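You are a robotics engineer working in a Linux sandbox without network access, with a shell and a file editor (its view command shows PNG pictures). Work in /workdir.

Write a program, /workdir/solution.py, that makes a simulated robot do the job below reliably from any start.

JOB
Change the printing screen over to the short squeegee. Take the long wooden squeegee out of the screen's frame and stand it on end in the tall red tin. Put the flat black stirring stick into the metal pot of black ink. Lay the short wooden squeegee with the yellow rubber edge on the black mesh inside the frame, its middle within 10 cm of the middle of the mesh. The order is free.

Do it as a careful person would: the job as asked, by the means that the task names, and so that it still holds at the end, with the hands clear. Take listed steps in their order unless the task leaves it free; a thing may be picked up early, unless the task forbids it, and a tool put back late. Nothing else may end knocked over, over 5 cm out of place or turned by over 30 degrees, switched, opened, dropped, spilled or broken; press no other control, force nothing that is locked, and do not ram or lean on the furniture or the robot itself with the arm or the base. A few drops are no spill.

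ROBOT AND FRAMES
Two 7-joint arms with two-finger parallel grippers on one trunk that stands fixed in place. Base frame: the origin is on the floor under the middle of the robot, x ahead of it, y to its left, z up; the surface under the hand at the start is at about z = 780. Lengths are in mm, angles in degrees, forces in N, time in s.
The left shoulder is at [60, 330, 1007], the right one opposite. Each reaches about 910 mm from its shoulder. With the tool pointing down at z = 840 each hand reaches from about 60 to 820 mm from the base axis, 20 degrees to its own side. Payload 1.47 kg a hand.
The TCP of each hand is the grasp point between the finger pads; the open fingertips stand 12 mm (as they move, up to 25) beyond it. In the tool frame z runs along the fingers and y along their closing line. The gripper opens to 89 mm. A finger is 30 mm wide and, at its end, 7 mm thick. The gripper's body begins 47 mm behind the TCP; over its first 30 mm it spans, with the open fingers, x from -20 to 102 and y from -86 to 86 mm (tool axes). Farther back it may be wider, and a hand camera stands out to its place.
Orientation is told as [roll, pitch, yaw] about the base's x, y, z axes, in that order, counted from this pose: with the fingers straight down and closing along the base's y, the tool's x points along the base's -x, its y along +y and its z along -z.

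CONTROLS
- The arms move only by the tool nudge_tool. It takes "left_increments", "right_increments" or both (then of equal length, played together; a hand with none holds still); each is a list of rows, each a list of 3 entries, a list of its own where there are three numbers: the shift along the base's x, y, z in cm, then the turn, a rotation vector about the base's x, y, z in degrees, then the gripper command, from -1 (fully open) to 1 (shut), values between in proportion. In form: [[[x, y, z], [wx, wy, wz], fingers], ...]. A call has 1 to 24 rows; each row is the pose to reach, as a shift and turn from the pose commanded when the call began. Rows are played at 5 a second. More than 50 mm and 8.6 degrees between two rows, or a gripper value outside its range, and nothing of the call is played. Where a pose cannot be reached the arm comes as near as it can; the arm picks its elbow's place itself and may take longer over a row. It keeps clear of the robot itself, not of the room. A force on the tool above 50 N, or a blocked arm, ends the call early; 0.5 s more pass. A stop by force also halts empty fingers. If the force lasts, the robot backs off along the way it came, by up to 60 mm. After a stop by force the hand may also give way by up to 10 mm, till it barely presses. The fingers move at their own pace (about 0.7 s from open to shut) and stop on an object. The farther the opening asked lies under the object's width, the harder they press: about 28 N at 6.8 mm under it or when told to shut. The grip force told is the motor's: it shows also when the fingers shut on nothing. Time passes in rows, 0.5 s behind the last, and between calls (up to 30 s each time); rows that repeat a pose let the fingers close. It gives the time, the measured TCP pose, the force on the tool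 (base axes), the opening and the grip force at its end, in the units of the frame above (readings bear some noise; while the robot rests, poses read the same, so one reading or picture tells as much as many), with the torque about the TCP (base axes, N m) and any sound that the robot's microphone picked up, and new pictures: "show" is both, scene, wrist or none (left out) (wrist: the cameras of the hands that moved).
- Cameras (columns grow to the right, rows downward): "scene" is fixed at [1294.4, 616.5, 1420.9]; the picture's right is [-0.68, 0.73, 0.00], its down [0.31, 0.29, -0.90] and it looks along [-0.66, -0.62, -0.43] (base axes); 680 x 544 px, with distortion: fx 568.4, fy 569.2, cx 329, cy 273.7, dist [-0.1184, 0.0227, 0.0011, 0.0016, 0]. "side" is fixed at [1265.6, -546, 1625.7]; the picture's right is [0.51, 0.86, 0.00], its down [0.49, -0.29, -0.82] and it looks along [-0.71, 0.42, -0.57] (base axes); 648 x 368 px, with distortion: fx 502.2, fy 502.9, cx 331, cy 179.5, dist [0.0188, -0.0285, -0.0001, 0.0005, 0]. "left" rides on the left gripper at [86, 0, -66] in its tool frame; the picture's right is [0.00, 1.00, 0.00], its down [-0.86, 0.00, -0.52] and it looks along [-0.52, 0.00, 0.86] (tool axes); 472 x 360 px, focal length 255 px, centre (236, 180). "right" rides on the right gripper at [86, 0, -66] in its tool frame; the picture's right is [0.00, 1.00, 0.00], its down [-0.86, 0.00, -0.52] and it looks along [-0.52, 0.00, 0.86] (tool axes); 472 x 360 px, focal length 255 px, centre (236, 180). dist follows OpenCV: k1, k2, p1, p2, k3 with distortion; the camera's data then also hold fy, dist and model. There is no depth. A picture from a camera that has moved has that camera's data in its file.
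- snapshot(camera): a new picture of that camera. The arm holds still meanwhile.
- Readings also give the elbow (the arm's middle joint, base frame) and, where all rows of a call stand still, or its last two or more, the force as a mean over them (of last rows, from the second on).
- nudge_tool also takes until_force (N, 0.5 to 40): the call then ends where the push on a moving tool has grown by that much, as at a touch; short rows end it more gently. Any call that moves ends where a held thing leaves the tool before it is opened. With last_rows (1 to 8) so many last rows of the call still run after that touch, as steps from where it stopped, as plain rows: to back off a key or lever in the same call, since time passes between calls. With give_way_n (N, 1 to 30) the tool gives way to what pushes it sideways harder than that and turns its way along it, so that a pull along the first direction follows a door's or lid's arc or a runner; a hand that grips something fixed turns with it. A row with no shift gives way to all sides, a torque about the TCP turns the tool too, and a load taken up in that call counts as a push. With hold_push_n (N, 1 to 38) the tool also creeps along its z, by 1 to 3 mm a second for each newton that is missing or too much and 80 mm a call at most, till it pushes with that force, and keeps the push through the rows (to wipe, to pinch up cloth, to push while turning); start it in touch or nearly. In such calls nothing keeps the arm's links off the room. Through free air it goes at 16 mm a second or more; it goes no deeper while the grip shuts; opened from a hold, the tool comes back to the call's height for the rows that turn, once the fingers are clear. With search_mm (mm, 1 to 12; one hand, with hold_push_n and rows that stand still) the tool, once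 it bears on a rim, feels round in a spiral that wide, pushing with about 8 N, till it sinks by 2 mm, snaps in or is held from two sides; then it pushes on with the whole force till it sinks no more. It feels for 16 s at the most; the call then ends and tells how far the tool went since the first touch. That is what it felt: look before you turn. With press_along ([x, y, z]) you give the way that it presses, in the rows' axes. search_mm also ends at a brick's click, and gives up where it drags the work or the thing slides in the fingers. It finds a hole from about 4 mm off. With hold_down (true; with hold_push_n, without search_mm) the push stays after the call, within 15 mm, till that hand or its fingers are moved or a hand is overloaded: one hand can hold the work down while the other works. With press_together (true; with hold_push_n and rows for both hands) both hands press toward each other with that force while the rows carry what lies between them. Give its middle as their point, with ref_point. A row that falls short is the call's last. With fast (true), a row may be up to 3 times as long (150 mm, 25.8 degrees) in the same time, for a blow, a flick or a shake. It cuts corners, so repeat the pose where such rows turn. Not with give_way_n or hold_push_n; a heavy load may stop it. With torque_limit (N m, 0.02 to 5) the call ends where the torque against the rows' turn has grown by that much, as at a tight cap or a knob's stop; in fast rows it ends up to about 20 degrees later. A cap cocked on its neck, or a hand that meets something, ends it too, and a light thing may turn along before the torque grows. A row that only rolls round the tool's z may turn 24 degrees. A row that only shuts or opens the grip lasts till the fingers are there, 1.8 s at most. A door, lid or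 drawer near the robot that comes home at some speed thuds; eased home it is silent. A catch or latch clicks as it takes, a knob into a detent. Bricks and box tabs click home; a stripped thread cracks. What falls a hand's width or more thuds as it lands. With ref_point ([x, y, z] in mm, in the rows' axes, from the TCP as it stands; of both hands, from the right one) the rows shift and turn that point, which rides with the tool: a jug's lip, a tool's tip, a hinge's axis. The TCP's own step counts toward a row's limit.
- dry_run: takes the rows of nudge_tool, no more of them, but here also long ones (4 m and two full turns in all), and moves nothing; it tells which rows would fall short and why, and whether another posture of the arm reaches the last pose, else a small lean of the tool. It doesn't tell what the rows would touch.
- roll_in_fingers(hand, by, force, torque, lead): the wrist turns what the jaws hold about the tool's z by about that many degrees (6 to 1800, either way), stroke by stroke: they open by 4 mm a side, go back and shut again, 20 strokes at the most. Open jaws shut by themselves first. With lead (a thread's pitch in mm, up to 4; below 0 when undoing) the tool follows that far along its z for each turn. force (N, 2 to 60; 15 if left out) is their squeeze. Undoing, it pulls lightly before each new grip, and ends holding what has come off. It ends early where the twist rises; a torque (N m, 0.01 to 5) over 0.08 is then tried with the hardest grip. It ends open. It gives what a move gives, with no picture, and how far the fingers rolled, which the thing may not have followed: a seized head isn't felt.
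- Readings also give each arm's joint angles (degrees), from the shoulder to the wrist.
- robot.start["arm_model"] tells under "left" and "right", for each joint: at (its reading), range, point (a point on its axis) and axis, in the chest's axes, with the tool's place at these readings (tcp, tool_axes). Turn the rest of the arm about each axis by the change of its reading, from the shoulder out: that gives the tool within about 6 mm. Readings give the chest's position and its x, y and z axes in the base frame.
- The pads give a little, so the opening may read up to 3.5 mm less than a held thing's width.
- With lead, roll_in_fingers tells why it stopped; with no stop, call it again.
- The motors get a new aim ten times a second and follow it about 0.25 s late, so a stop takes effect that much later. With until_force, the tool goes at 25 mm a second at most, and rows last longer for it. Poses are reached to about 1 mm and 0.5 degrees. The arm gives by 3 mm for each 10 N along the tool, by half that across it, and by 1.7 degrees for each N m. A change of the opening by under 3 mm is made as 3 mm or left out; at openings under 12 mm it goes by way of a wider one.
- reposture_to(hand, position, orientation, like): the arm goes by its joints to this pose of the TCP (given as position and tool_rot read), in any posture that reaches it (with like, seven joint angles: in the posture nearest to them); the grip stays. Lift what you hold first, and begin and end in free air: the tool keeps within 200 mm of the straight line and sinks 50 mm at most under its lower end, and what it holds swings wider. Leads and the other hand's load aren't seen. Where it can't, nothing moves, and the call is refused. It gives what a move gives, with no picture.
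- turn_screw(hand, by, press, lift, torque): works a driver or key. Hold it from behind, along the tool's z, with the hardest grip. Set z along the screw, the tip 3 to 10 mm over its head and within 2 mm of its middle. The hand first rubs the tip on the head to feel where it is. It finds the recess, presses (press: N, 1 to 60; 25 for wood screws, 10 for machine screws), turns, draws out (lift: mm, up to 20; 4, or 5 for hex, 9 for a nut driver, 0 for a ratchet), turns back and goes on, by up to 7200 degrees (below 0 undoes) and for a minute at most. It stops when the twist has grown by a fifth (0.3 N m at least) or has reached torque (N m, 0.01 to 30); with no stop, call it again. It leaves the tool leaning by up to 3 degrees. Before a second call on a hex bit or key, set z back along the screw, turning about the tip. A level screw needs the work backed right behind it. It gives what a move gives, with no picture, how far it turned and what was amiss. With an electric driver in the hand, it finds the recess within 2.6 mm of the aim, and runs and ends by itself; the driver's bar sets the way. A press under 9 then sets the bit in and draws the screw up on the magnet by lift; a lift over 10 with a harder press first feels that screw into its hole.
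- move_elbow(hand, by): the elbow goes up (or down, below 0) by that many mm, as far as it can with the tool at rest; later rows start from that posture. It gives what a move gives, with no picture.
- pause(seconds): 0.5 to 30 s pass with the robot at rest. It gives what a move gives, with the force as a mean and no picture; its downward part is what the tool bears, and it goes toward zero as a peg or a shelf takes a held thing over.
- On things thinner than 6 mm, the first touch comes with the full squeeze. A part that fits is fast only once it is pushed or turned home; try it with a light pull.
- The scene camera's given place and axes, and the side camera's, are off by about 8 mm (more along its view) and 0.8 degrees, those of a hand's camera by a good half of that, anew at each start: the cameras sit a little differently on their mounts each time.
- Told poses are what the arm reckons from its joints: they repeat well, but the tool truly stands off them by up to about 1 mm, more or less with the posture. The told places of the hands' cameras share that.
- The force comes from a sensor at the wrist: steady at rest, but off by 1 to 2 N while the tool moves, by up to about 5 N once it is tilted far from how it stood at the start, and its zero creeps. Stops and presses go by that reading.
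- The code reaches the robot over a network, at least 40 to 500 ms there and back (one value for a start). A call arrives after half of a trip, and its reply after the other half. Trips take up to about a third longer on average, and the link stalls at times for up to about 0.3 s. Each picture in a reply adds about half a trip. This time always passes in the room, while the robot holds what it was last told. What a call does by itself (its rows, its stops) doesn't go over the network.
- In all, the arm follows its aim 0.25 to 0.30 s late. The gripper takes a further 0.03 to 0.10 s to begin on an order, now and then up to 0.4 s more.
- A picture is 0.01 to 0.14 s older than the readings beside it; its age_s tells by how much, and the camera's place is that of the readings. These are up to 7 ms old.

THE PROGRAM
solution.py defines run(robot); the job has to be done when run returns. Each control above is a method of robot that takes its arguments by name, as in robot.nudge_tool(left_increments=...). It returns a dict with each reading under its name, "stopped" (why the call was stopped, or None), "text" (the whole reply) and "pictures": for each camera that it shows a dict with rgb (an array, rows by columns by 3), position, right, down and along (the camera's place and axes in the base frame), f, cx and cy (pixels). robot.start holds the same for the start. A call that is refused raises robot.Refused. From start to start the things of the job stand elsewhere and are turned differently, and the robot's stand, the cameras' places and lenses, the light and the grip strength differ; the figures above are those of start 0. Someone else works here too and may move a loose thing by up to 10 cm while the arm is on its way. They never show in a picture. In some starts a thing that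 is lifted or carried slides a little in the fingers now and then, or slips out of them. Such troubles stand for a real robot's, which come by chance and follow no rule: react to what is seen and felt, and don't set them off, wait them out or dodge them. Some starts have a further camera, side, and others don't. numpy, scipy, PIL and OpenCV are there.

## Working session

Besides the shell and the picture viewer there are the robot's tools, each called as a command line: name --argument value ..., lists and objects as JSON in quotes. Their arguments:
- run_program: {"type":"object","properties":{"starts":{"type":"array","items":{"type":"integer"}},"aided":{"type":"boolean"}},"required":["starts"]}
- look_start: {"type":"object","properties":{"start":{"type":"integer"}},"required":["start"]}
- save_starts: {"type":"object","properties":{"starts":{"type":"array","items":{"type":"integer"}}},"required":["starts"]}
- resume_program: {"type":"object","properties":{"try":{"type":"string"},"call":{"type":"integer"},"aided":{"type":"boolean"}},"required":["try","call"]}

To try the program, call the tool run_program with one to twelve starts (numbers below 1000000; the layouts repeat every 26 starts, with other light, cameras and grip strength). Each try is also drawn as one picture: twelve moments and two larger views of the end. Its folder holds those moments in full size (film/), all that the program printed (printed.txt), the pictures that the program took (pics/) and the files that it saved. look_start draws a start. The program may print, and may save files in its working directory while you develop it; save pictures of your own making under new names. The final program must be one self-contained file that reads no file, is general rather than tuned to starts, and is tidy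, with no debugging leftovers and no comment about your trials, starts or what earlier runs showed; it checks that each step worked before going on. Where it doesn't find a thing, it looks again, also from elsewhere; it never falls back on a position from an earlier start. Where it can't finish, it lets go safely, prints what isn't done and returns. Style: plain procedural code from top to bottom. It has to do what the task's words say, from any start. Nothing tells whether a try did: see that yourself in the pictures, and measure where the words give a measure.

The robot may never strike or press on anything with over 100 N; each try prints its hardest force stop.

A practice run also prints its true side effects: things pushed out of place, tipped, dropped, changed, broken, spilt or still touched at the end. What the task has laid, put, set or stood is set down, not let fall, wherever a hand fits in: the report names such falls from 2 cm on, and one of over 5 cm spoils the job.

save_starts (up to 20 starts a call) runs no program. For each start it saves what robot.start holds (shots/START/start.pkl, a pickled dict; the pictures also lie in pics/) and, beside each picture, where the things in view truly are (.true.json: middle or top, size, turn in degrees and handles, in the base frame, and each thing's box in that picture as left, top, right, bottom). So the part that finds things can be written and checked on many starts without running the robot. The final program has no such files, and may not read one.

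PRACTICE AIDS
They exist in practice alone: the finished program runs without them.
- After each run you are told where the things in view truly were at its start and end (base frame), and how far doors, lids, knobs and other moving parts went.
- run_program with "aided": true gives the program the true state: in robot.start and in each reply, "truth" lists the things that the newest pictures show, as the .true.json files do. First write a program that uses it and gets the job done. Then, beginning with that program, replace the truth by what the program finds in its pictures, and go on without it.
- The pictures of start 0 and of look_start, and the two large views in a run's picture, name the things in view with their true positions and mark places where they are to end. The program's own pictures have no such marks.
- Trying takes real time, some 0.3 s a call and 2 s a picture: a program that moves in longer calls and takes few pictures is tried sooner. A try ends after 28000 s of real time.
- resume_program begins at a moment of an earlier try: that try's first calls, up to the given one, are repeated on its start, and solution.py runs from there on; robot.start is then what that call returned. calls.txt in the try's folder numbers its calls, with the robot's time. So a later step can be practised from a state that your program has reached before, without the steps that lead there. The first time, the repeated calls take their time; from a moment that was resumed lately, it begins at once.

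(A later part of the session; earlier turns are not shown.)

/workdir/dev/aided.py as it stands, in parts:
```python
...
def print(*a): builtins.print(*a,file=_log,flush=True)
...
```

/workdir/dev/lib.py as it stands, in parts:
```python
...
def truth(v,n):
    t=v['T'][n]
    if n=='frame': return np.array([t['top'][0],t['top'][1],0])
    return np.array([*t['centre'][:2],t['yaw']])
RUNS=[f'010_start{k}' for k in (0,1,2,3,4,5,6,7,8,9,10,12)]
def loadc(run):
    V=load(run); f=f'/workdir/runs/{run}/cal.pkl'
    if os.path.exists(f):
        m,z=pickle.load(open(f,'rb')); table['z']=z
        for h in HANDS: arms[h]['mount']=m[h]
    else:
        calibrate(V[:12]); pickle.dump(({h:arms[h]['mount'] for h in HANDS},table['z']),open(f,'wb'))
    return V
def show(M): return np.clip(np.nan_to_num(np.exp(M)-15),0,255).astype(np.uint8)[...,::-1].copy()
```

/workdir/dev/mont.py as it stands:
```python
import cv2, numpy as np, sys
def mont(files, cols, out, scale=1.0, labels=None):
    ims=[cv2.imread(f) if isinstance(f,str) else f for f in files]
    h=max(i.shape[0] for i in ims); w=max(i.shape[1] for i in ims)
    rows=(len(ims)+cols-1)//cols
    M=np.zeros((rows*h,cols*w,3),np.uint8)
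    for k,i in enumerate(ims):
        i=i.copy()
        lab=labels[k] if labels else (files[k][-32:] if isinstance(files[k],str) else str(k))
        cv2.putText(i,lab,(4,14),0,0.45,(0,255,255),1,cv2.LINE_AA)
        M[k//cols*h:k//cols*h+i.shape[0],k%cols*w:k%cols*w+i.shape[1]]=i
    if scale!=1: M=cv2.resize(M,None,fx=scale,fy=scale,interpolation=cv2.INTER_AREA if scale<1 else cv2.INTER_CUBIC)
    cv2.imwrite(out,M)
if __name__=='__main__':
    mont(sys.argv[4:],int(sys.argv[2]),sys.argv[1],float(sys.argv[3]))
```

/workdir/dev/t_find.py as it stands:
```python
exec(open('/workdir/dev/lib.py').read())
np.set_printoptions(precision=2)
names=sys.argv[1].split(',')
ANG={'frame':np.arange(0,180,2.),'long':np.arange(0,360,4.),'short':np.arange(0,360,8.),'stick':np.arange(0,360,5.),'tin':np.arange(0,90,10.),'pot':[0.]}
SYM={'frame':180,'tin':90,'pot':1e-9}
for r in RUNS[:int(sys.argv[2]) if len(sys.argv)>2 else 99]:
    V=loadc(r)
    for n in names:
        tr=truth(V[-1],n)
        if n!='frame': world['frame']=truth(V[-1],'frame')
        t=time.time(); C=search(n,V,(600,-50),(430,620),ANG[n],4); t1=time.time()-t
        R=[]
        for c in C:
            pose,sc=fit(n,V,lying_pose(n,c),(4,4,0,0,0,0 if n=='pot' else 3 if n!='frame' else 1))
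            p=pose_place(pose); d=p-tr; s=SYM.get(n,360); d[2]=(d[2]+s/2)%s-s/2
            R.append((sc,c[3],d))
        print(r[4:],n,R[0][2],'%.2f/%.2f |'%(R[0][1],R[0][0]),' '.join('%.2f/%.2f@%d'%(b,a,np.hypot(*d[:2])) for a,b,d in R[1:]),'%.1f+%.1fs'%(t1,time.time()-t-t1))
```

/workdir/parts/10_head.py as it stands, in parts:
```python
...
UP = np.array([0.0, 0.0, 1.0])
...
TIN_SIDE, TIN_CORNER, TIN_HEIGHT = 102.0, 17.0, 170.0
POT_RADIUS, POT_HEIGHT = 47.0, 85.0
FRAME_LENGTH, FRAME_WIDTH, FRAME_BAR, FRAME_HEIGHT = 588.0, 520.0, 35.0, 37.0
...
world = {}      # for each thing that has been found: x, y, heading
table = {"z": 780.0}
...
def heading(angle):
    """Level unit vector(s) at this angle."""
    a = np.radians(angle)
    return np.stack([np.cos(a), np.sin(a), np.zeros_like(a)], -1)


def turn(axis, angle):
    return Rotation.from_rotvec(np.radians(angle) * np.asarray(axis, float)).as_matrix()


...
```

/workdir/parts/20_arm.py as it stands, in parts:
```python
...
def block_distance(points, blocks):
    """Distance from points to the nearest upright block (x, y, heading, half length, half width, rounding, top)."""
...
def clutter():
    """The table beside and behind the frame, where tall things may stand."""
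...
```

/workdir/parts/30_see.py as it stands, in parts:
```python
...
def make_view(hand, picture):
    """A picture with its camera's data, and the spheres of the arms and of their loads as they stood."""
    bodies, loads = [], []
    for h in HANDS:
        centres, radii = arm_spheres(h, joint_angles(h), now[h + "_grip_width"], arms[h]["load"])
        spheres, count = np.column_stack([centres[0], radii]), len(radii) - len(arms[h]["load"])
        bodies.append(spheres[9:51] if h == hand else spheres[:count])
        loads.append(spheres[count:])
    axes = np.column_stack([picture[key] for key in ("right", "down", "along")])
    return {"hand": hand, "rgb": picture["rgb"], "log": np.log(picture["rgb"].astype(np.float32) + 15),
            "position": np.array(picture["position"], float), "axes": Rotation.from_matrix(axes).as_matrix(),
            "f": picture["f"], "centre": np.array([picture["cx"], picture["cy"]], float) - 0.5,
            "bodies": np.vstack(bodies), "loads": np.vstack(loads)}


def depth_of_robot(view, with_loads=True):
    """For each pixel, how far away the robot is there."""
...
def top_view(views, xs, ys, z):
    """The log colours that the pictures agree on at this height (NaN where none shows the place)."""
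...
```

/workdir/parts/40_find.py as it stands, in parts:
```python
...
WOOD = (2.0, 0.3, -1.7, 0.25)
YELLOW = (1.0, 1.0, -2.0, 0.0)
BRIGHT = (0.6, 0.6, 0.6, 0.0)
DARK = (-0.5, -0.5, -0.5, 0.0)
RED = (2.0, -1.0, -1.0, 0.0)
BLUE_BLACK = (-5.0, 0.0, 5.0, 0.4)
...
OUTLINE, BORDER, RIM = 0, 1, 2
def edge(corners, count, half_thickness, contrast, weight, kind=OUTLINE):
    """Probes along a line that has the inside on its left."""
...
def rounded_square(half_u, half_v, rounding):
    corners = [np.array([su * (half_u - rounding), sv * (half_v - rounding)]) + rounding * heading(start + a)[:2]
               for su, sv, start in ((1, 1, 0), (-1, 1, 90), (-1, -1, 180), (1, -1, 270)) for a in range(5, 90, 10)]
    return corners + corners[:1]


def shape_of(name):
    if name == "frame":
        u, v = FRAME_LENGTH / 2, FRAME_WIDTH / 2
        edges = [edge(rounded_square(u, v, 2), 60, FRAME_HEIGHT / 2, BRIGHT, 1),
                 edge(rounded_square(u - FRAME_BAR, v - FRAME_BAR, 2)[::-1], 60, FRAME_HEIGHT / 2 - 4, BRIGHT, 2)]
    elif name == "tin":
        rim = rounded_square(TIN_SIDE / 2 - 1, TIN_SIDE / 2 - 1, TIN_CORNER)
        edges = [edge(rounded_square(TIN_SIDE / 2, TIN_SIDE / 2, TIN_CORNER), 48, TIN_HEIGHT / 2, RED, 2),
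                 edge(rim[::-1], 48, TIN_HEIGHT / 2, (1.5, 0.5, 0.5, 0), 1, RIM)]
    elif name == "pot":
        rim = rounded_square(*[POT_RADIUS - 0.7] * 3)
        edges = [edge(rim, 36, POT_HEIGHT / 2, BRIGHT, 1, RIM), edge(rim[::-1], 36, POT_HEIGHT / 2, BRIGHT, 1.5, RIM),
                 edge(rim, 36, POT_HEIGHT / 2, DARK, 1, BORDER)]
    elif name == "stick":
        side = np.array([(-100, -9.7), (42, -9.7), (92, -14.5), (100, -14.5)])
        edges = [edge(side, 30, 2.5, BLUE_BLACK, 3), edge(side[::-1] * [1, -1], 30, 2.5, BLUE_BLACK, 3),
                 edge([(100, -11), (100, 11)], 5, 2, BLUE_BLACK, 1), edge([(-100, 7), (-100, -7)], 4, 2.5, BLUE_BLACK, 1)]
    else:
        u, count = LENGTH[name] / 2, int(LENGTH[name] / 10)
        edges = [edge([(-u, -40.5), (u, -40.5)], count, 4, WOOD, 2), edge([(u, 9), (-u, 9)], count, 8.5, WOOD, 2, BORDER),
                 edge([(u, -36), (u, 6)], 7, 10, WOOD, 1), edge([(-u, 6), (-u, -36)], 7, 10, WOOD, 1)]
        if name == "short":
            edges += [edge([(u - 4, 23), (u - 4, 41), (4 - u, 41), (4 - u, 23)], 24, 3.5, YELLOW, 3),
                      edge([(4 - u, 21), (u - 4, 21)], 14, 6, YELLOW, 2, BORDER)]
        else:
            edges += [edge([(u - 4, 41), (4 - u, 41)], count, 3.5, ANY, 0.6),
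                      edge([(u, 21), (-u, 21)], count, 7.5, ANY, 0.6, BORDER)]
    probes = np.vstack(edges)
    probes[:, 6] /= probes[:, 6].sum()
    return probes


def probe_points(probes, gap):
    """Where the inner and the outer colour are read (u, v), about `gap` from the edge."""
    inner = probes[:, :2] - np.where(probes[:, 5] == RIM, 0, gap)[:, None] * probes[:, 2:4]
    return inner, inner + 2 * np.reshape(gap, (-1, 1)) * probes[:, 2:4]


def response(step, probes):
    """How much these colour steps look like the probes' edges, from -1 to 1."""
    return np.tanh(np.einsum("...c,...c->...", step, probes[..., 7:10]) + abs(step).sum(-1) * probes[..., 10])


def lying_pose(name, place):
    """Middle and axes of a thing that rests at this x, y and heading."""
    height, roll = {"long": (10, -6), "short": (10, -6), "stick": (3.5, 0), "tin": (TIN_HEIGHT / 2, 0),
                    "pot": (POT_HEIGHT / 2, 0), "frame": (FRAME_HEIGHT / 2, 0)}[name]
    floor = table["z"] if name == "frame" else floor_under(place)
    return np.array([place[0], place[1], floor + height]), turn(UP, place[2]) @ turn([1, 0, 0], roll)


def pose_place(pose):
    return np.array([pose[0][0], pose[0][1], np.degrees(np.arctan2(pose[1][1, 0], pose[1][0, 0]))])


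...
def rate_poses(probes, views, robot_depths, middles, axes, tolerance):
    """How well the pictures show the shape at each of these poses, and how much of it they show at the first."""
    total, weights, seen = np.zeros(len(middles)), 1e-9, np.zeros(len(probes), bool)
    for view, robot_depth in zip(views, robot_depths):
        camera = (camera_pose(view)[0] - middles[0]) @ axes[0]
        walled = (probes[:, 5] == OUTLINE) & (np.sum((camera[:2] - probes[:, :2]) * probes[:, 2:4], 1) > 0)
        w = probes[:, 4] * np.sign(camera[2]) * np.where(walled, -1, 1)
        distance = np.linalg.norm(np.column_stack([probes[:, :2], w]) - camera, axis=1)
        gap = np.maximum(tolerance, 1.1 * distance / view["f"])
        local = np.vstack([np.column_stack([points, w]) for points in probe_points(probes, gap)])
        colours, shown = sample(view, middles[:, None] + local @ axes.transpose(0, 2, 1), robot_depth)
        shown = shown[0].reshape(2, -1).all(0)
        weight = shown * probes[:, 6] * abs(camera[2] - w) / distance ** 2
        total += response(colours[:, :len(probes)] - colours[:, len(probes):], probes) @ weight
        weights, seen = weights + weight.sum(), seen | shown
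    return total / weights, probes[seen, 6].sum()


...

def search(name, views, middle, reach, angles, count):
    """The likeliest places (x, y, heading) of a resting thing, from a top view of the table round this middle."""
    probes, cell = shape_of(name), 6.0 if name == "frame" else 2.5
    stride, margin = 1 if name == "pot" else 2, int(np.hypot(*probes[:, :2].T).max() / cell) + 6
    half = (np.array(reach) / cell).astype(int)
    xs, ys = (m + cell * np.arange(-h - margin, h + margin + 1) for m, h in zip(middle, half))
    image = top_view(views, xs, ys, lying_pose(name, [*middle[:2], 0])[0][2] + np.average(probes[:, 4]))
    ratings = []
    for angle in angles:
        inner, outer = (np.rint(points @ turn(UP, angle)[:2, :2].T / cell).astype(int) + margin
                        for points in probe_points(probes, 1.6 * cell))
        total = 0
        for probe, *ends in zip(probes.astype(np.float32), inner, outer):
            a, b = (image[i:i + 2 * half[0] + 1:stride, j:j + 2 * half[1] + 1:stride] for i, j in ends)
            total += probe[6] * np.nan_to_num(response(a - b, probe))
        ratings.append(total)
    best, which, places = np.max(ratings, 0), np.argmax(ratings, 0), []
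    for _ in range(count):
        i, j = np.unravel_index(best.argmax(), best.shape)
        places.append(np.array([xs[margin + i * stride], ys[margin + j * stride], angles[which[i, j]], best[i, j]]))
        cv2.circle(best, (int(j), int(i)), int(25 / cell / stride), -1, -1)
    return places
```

View /workdir/pics/a.png

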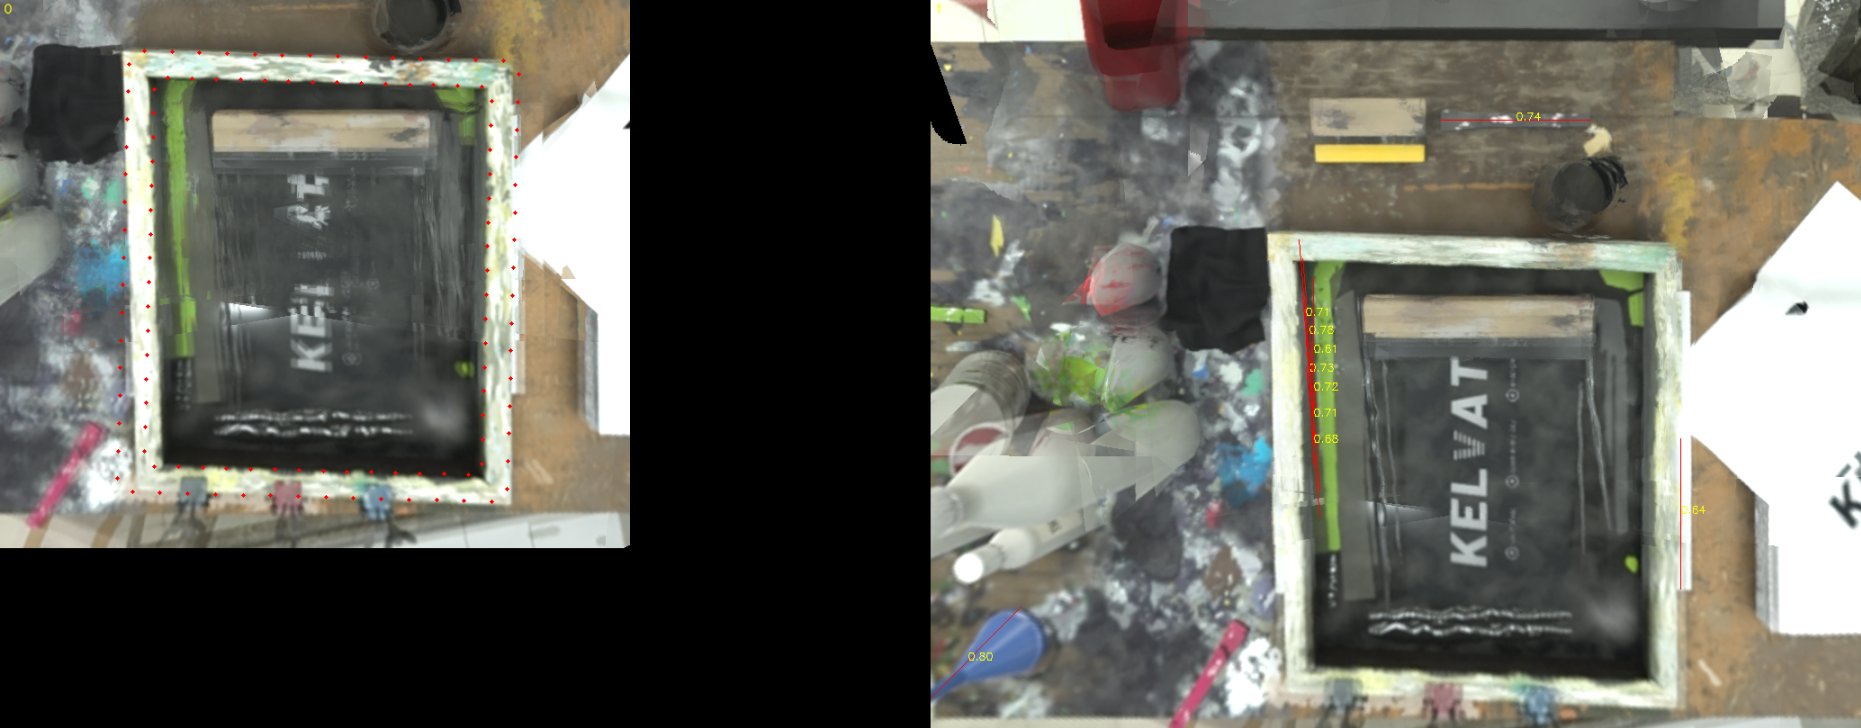

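```bash
cd /workdir && cat > dev/t_edges.py <<'E'
exec(open('/workdir/dev/lib.py').read())
np.set_printoptions(precision=2)
def groups(pr):
    key=np.column_stack([pr[:,4:]]); g=np.cumsum(np.r_[0,(abs(np.diff(key,axis=0)).sum(1)>1e-9)|(np.sum(pr[1:,2:4]*pr[:-1,2:4],1)<0.5)]); return [pr[g==k] for k in range(g.max()+1)]
names=sys.argv[1].split(',')
offs=np.arange(-3,3.1,0.5); dts=np.arange(-6,6.1,2)
acc={}
for r in RUNS:
    V=loadc(r); world['frame']=truth(V[-1],'frame'); Ds=[depth_of_robot(v) for v in V]
    for n in names:
        pose=lying_pose(n,truth(V[-1],n))
        for gi,g in enumerate(groups(shape_of(n))):
            S=np.zeros((len(offs),len(dts)))
            for i,o in enumerate(offs):
                for j,dt in enumerate(dts):
                    q=g.copy(); q[:,:2]+=o*q[:,2:4]; q[:,4]+=dt
                    S[i,j]=rate_poses(q,V,Ds,pose[0][None],pose[1][None],1.0)[0][0]
            acc.setdefault((n,gi,tuple(g[:,:2].mean(0).round(1).tolist()),g[0,4]),[]).append(S)
for k,S in acc.items():
    S=np.mean(S,0); i,j=np.unravel_index(S.argmax(),S.shape)
    print(k,'now %.2f best %.2f off %.1f dt %.0f'%(S[6,3],S.max(),offs[i],dts[j]),'| at dt0 off %.1f'%offs[S[:,3].argmax()])
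E
python3 dev/t_edges.py short,long,stick,pot,tin
```

```text
('short', 0, (0.0, -40.5), np.float64(4.0)) now 0.59 best 0.59 off 0.5 dt 0 | at dt0 off 0.5
('short', 1, (0.0, 9.0), np.float64(8.5)) now 0.69 best 0.72 off -1.0 dt -2 | at dt0 off -0.5
('short', 2, (75.0, -15.0), np.float64(10.0)) now 0.45 best 0.46 off -0.5 dt 0 | at dt0 off -0.5
('short', 3, (-75.0, -15.0), np.float64(10.0)) now 0.30 best 0.33 off -1.5 dt 2 | at dt0 off -1.0
('short', 4, (71.0, 30.4), np.float64(3.5)) now 0.36 best 0.64 off 3.0 dt 2 | at dt0 off 3.0
('short', 5, (0.0, 41.0), np.float64(3.5)) now 0.36 best 0.74 off 3.0 dt 0 | at dt0 off 3.0
('short', 6, (-71.0, 30.4), np.float64(3.5)) now 0.36 best 0.74 off 3.0 dt 2 | at dt0 off 3.0
('short', 7, (0.0, 21.0), np.float64(6.0)) now 0.56 best 0.77 off 3.0 dt 0 | at dt0 off 3.0
('long', 0, (0.0, -40.5), np.float64(4.0)) now 0.69 best 0.80 off 1.0 dt 2 | at dt0 off 1.5
('long', 1, (-0.0, 9.0), np.float64(8.5)) now 0.56 best 0.64 off -1.5 dt 0 | at dt0 off -1.5
('long', 2, (147.5, -15.0), np.float64(10.0)) now 0.79 best 0.80 off 1.0 dt -2 | at dt0 off 0.0
('long', 3, (-147.5, -15.0), np.float64(10.0)) now 0.60 best 0.61 off 0.5 dt -2 | at dt0 off -0.5
('long', 4, (0.0, 41.0), np.float64(3.5)) now 0.74 best 0.75 off 0.5 dt -2 | at dt0 off -0.5
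('long', 5, (-0.0, 21.0), np.float64(7.5)) now 0.42 best 0.43 off -0.5 dt 0 | at dt0 off -0.5
('stick', 0, (0.1, -10.5), np.float64(2.5)) now 0.73 best 0.76 off -0.5 dt -2 | at dt0 off -1.0
('stick', 1, (0.1, 10.5), np.float64(2.5)) now 0.70 best 0.77 off -0.5 dt -4 | at dt0 off -1.5
('stick', 2, (100.0, -0.0), np.float64(2.0)) now 0.75 best 0.76 off -0.5 dt 0 | at dt0 off -0.5
('stick', 3, (-100.0, 0.0), np.float64(2.5)) now 0.65 best 0.66 off -0.5 dt 0 | at dt0 off -0.5
('pot', 0, (0.0, 0.0), np.float64(42.5)) now 0.48 best 0.56 off 0.5 dt 0 | at dt0 off 0.5
('pot', 1, (-0.0, -0.0), np.float64(42.5)) now 0.86 best 0.86 off 0.0 dt 0 | at dt0 off 0.0
('pot', 2, (0.0, 0.0), np.float64(42.5)) now 0.40 best 0.83 off -2.0 dt 0 | at dt0 off -2.0
('tin', 0, (0.0, 0.0), np.float64(85.0)) now 0.56 best 0.66 off -0.5 dt -4 | at dt0 off -1.5
('tin', 1, (0.0, 0.0), np.float64(85.0)) now 0.43 best 0.55 off 1.5 dt 0 | at dt0 off 1.5
```

```bash
cd /workdir && python3 - <<'E'
s=open('parts/40_find.py').read()
s=s.replace("YELLOW = (1.0, 1.0, -2.0, 0.0)","YELLOW = (0.9, 0.7, -1.2, 0.0)")
s=s.replace("rim = rounded_square(TIN_SIDE / 2 - 1, TIN_SIDE / 2 - 1, TIN_CORNER)","rim = rounded_square(TIN_SIDE / 2 - 2, TIN_SIDE / 2 - 2, TIN_CORNER)")
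s=s.replace("edge(rounded_square(TIN_SIDE / 2, TIN_SIDE / 2, TIN_CORNER), 48, TIN_HEIGHT / 2, RED, 2)","edge(rounded_square(TIN_SIDE / 2, TIN_SIDE / 2, TIN_CORNER), 48, TIN_HEIGHT / 2 - 2, RED, 2)")
s=s.replace("edge(rim, 36, POT_HEIGHT / 2, DARK, 1, BORDER)","edge(rounded_square(*[POT_RADIUS - 2.5] * 3), 36, POT_HEIGHT / 2, DARK, 1, BORDER)")
s=s.replace("[(-100, -9.7), (42, -9.7), (92, -14.5), (100, -14.5)]","[(-100, -9.2), (42, -9.2), (92, -14), (100, -14)]")
s=s.replace("edge(side, 30, 2.5, BLUE_BLACK, 3), edge(side[::-1] * [1, -1], 30, 2.5, BLUE_BLACK, 3)","edge(side, 30, 1.5, BLUE_BLACK, 3), edge(side[::-1] * [1, -1], 30, 1.5, BLUE_BLACK, 3)")
s=s.replace("[(-u, -40.5), (u, -40.5)], count, 4,","[(-u, -41), (u, -41)], count, 5,").replace("[(u, 9), (-u, 9)], count, 8.5","[(u, 8.5), (-u, 8.5)], count, 8")
s=s.replace("[(u - 4, 23), (u - 4, 41), (4 - u, 41), (4 - u, 23)]","[(u - 3, 23), (u - 3, 41.5), (3 - u, 41.5), (3 - u, 23)]").replace("[(4 - u, 21), (u - 4, 21)], 14","[(4 - u, 20), (u - 4, 20)], 14")
old=s[s.index('def response'):s.index('def lying_pose')]
new='''def response(steps, probes):
    """How much these steps in red, green and blue look like the probes' edges, from -1 to 1."""
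    return np.tanh(sum(step * probes[..., 7 + c] + abs(step) * probes[..., 10] for c, step in enumerate(steps)))


'''
s=s.replace(old,new)
s=s.replace("total += response(colours[:, :len(probes)] - colours[:, len(probes):], probes) @ weight",
"total += response(np.moveaxis(colours[:, :len(probes)] - colours[:, len(probes):], 2, 0), probes) @ weight")
old=s[s.index('def search'):]
new='''def search(name, views, middle, reach, angles):
    """The likeliest places (x, y, heading) of a resting thing, from a top view of the table round this middle."""
    probes, cell = shape_of(name)[::2].astype(np.float32), {"frame": 6.0, "long": 4.0}.get(name, 2.5)
    stride, margin = 1 if name == "pot" else 2, int(np.hypot(*probes[:, :2].T).max() / cell) + 6
    half = (np.array(reach) / cell).astype(int)
    xs, ys = (m + cell * np.arange(-h - margin, h + margin + 1) for m, h in zip(middle, half))
    image = top_view(views, xs, ys, lying_pose(name, [*middle[:2], 0])[0][2] + np.mean(probes[:, 4]))
    image, ratings = np.ascontiguousarray(np.moveaxis(image, 2, 0)), []
    for angle in angles:
        inner, outer = (np.rint(points @ turn(UP, angle)[:2, :2].T / cell).astype(int) + margin
                        for points in probe_points(probes, 1.6 * cell))
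        total = 0
        for probe, *ends in zip(probes, inner, outer):
            a, b = (image[:, i:i + 2 * half[0] + 1:stride, j:j + 2 * half[1] + 1:stride] for i, j in ends)
            total += probe[6] * np.nan_to_num(response(a - b, probe), copy=False)
        ratings.append(total)
    xs, ys = xs[margin:-margin:stride], ys[margin:-margin:stride]
    best, which, places = np.max(ratings, 0), np.argmax(ratings, 0), []
    if name == "stick":
        best[beyond_stick(np.stack(np.broadcast_arrays(xs[:, None], ys, table["z"]), -1))] = -1
    for _ in range(4):
        i, j = np.unravel_index(best.argmax(), best.shape)
        places.append(np.array([xs[i], ys[j], angles[which[i, j]], best[i, j] * 2]))
        cv2.circle(best, (int(j), int(i)), int(25 / cell / stride), -1, -1)
    return places


def beyond_stick(points):
    """The frame and the cluttered table round it show dark strips that are not the stick."""
    x, y, angle = world["frame"]
    return block_distance(points, [(x, y, angle, FRAME_LENGTH / 2, FRAME_WIDTH / 2, 0, 1e4)] + clutter()) < 0
'''
s=s.replace(old,new)
open('parts/40_find.py','w').write(s)
s=open('parts/30_see.py').read()
s=s.replace('np.float32) + 15)','np.float32) + 25)')
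open('parts/30_see.py','w').write(s)
s=open('dev/t_find.py').read()
s=s.replace("ANG[n],4)","ANG[n])").replace("'long':np.arange(0,360,4.)","'long':np.arange(0,360,5.)").replace("'frame':np.arange(0,180,2.)","'frame':np.arange(0,180,3.)")
open('dev/t_find.py','w').write(s)
E
sed -i 's/np.exp(M)-15/np.exp(M)-25/' dev/lib.py
python3 dev/t_find.py frame,long,short,stick,pot,tin | sort -k2,2 -s | cut -c6-
```

```text
0 frame [-2.21 -4.9  -1.66] 0.78/0.46 | 0.46/0.25@85 0.43/0.22@137 0.41/0.40@26 0.5+0.6s
1 frame [-1.32 -3.89 -1.57] 0.77/0.43 | 0.47/0.35@29 0.46/0.24@88 0.45/0.29@48 0.4+0.5s
2 frame [-2.53 -4.52 -1.61] 0.78/0.47 | 0.50/0.27@86 0.41/0.40@21 0.41/0.17@133 0.4+0.6s
3 frame [-0.67 -2.56 -1.46] 0.82/0.43 | 0.49/0.26@89 0.48/0.19@80 0.44/0.33@59 0.4+0.6s
4 frame [-1.55 -4.25 -1.7 ] 0.82/0.49 | 0.49/0.27@87 0.43/0.14@78 0.43/0.35@70 0.4+0.5s
5 frame [-0.75 -3.28 -1.57] 0.82/0.47 | 0.50/0.28@88 0.44/0.35@70 0.43/0.14@84 0.4+0.5s
6 frame [-0.81 -3.66 -1.58] 0.84/0.43 | 0.48/0.28@88 0.46/0.17@81 0.43/0.37@44 0.4+0.5s
7 frame [ 0.51 -5.66 -1.75] 0.77/0.42 | 0.46/0.20@66 0.44/0.38@40 0.43/0.31@32 0.4+0.5s
8 frame [-0.63  2.86 -1.94] 0.81/0.41 | 0.49/0.27@88 0.45/0.22@64 0.43/0.13@84 0.4+0.5s
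9 frame [-0.37 -5.82 -1.84] 0.75/0.47 | 0.49/0.28@88 0.46/0.22@63 0.44/0.41@23 0.4+0.5s
10 frame [-0.23 -5.68 -1.87] 0.77/0.49 | 0.47/0.27@60 0.45/0.13@75 0.45/0.18@59 0.4+0.6s
12 frame [-0.21  6.62 -1.73] 0.77/0.42 | 0.46/0.21@65 0.46/0.29@88 0.45/0.13@84 0.5+0.6s
0 long [-2.16 -0.64 -0.  ] 0.67/0.65 | 0.66/0.55@34 0.56/0.46@67 0.55/0.37@66 0.8+0.6s
1 long [-1.22 -0.03  0.1 ] 0.76/0.70 | 0.76/0.60@33 0.58/0.51@62 0.56/0.41@72 0.7+0.6s
2 long [ -35.17   -0.78 -179.8 ] 0.73/0.58 | 0.73/0.69@2 0.58/0.50@59 0.56/0.40@72 0.8+0.6s
3 long [-0.28  0.27  0.02] 0.76/0.71 | 0.73/0.61@33 0.57/0.50@63 0.55/0.42@73 0.8+0.6s
4 long [-1.38 -0.59  0.01] 0.73/0.67 | 0.72/0.57@33 0.58/0.49@62 0.57/0.41@72 0.7+0.6s
5 long [-0.39  0.06 -0.03] 0.77/0.69 | 0.75/0.58@33 0.61/0.50@62 0.60/0.40@73 0.7+0.5s
6 long [-0.48 -0.15  0.1 ] 0.73/0.70 | 0.73/0.59@33 0.61/0.51@64 0.57/0.42@71 0.7+0.5s
7 long [ 0.72 -1.23  0.01] 0.75/0.72 | 0.70/0.62@32 0.62/0.51@59 0.58/0.45@71 0.7+0.5s
8 long [-0.62 -0.41 -0.08] 0.74/0.64 | 0.72/0.54@33 0.60/0.47@64 0.59/0.39@71 0.7+0.5s
9 long [-32.55  -1.42 179.74] 0.73/0.56 | 0.73/0.67@1 0.62/0.49@65 0.60/0.40@70 0.8+0.5s
10 long [ -33.93   -0.87 -180.  ] 0.73/0.60 | 0.70/0.70@0 0.63/0.41@71 0.62/0.43@68 0.8+0.6s
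12 long [0.02 1.27 0.09] 0.76/0.70 | 0.74/0.58@32 0.62/0.52@57 0.61/0.42@74 0.8+0.6s
0 pot [-0.48 -0.91  0.  ] 0.71/0.74 | 0.26/0.08@314 0.26/0.06@229 0.25/0.16@556 0.5+0.3s
1 pot [ 0.06 -0.4   0.  ] 0.62/0.77 | 0.28/0.08@322 0.27/0.16@580 0.27/0.20@417 0.5+0.4s
2 pot [-1.24 -0.55  0.  ] 0.68/0.80 | 0.27/0.09@543 0.27/0.15@497 0.26/0.08@432 0.4+0.4s
3 pot [ 0.21  0.58 -0.  ] 0.68/0.84 | 0.31/0.10@364 0.27/0.16@566 0.26/0.14@553 0.5+0.4s
4 pot [-0.62 -0.71 -0.  ] 0.72/0.78 | 0.27/0.21@344 0.26/0.10@730 0.25/0.06@723 0.5+0.3s
5 pot [0.33 0.45 0.  ] 0.70/0.82 | 0.27/0.19@566 0.25/0.09@616 0.25/0.08@364 0.4+0.3s
6 pot [-0.15 -0.33 -0.  ] 0.58/0.78 | 0.30/0.06@699 0.26/0.16@663 0.24/0.06@523 0.5+0.3s
7 pot [ 1.4  -0.65 -0.  ] 0.67/0.82 | 0.29/0.18@664 0.28/0.11@727 0.27/0.14@581 0.4+0.3s
8 pot [-0.03 -0.27  0.  ] 0.71/0.77 | 0.26/0.10@591 0.25/0.08@632 0.24/0.16@573 0.5+0.4s
9 pot [ 1.25 -1.05 -0.  ] 0.63/0.79 | 0.26/0.06@739 0.26/0.13@738 0.25/0.17@659 0.5+0.4s
10 pot [ 0.31 -0.58  0.  ] 0.65/0.78 | 0.25/0.15@346 0.24/0.07@360 0.24/0.09@216 0.6+0.4s
12 pot [-0.18  1.42 -0.  ] 0.71/0.74 | 0.27/0.18@572 0.23/0.05@424 0.23/0.16@514 0.5+0.4s
0 short [-0.74 -0.1   0.14] 0.70/0.58 | 0.51/0.45@22 0.48/0.44@24 0.39/0.28@380 1.1+0.4s
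1 short [0.41 0.64 0.16] 0.68/0.56 | 0.48/0.46@16 0.47/0.43@19 0.39/0.26@328 1.0+0.4s
2 short [-1.21 -0.08  0.21] 0.68/0.58 | 0.50/0.46@21 0.45/0.42@23 0.40/0.26@290 1.0+0.4s
3 short [0.52 0.23 0.26] 0.71/0.60 | 0.50/0.46@21 0.49/0.51@16 0.42/0.26@328 1.0+0.4s
4 short [-0.41  0.24  0.35] 0.68/0.55 | 0.49/0.44@21 0.46/0.41@21 0.41/0.27@378 1.0+0.4s
5 short [0.35 0.59 0.3 ] 0.72/0.58 | 0.50/0.43@21 0.50/0.45@21 0.40/0.29@228 0.9+0.4s
6 short [0.32 0.43 0.24] 0.70/0.57 | 0.49/0.47@16 0.49/0.43@20 0.41/0.27@229 0.9+0.3s
7 short [ 1.19 -0.64  0.16] 0.65/0.58 | 0.47/0.43@34 0.47/0.44@22 0.42/0.29@229 0.9+0.3s
8 short [-0.26 -0.2   0.14] 0.69/0.55 | 0.49/0.45@15 0.47/0.40@20 0.42/0.28@228 1.0+0.4s
9 short [ 0.06 -0.6  -0.06] 0.71/0.57 | 0.50/0.47@18 0.48/0.42@20 0.42/0.29@228 1.0+0.4s
10 short [-0.01  0.32 -0.19] 0.69/0.56 | 0.50/0.43@23 0.47/0.41@24 0.45/0.34@290 1.1+0.4s
12 short [ 0.22 -0.4   0.21] 0.70/0.56 | 0.50/0.47@16 0.48/0.41@29 0.41/0.31@294 1.1+0.4s
0 stick [-0.46 -0.37 -0.33] 0.74/0.68 | 0.63/0.45@41 0.57/0.34@403 0.56/0.59@564 1.2+0.3s
1 stick [-0.5  -0.06 -0.17] 0.73/0.70 | 0.62/0.46@572 0.58/0.51@35 0.58/0.35@487 1.1+0.3s
2 stick [-1.6  -1.82  0.4 ] 0.75/0.67 | 0.59/0.37@497 0.57/0.47@36 0.56/0.58@655 1.2+0.3s
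3 stick [ 0.5   0.34 -0.15] 0.84/0.75 | 0.62/0.40@136 0.61/0.45@80 0.60/0.43@111 1.2+0.3s
4 stick [-0.77 -0.28  0.37] 0.72/0.70 | 0.62/0.49@543 0.58/0.34@521 0.58/0.51@630 1.1+0.3s
5 stick [ 0.09  1.08 -0.27] 0.68/0.67 | 0.63/0.51@588 0.60/0.35@617 0.59/0.41@317 1.1+0.3s
6 stick [-0.91  0.05  0.48] 0.81/0.72 | 0.57/0.40@194 0.56/0.42@142 0.55/0.41@678 1.0+0.3s
7 stick [ 0.79 -0.07  0.19] 0.75/0.75 | 0.66/0.50@511 0.63/0.54@818 0.62/0.43@318 1.2+0.3s
8 stick [ 0.   -0.32 -0.34] 0.73/0.72 | 0.59/0.41@334 0.58/0.33@294 0.58/0.53@17 1.1+0.3s
9 stick [ 0.14 -0.14 -0.34] 0.64/0.67 | 0.58/0.57@778 0.58/0.41@658 0.58/0.49@635 1.3+0.4s
10 stick [-0.59 -0.16 -0.71] 0.73/0.71 | 0.69/0.50@667 0.65/0.43@411 0.60/0.38@573 1.2+0.4s
12 stick [ 1.    1.03 -0.01] 0.77/0.74 | 0.63/0.48@606 0.62/0.38@93 0.62/0.36@280 1.4+0.4s
0 tin [-0.54  0.25 -0.08] 0.77/0.64 | 0.28/0.24@23 0.27/0.04@125 0.26/0.36@4 0.6+0.4s
1 tin [-0.13  1.5   0.08] 0.73/0.62 | 0.31/0.26@17 0.26/0.16@25 0.26/0.06@246 0.6+0.4s
2 tin [-1.06 -0.55  0.95] 0.77/0.70 | 0.32/0.24@19 0.27/0.32@19 0.24/0.08@257 0.6+0.5s
3 tin [ 0.66  0.06 -0.09] 0.71/0.56 | 0.38/0.29@12 0.34/0.26@12 0.26/0.06@139 0.6+0.5s
4 tin [-0.71  0.17 -0.09] 0.80/0.66 | 0.31/0.31@12 0.30/0.23@21 0.28/0.31@10 0.5+0.4s
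5 tin [1.26 0.42 0.01] 0.77/0.71 | 0.34/0.08@150 0.31/0.30@17 0.27/0.28@19 0.5+0.4s
6 tin [0.09 0.03 0.05] 0.75/0.70 | 0.32/0.22@33 0.30/0.07@167 0.30/0.24@25 0.5+0.4s
7 tin [-0.21 -1.07 -0.03] 0.69/0.64 | 0.30/0.23@17 0.29/0.28@16 0.25/0.24@23 0.5+0.4s
8 tin [-0.64 -0.95  0.22] 0.83/0.70 | 0.34/0.28@19 0.32/0.24@34 0.28/0.27@21 0.6+0.4s
9 tin [-1.29 -1.09  0.15] 0.73/0.69 | 0.32/0.26@23 0.27/0.25@19 0.27/0.19@30 0.6+0.5s
10 tin [-0.23 -0.89  0.5 ] 0.80/0.67 | 0.31/0.20@22 0.29/0.22@27 0.28/0.27@20 0.7+0.5s
12 tin [ 1.51 -0.63 -0.22] 0.81/0.72 | 0.36/0.29@19 0.28/0.26@20 0.26/0.34@9 0.7+0.5s
```

```bash
cd /workdir && ls parts dev && python3 - <<'E'
exec(open('/workdir/dev/lib.py').read())
np.set_printoptions(precision=2)
ims=[];labs=[]
for r in RUNS[:12]:
    V=loadc(r); world['frame']=truth(V[-1],'frame'); tr=truth(V[-1],'stick')
    R=[]
    for c in search('stick',V,(600,-50),(430,620),np.arange(0,360,5.)):
        pose,sc=fit('stick',V,lying_pose('stick',c),(4,4,0,0,0,3)); p=pose_place(pose)
        if np.hypot(*(p-tr)[:2])>60: R.append((sc,p))
    sc,p=max(R,key=lambda a:a[0])
    xs=p[0]+np.arange(-130,130,1.); ys=p[1]+np.arange(-130,130,1.)
    im=show(top_view(V,xs,ys,786)*0.8+1.2)
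    for q in shape_of('stick')[::2]:
        w=q[0]*heading(p[2])+q[1]*heading(p[2]+90); cv2.circle(im,(int(w[1]+130),int(w[0]+130)),1,(0,0,255),-1)
    ims.append(im); labs.append('%.2f %d %d'%(sc,p[0],p[1]))
mont(ims,6,'/workdir/pics/a.png',1.0,labs)
E
```

```text
dev:
aided.py
aided_run.py
base.py
ex1.py
ex2.py
ex3.py
ex4.py
ex5.py
kin.py
lib.py
m1.png
m2.png
mont.py
ortho.py
run_survey.py
t_edges.py
t_find.py
t_survey.py

parts:
10_head.py
20_arm.py
30_see.py
40_find.py
60_jobs.py
```

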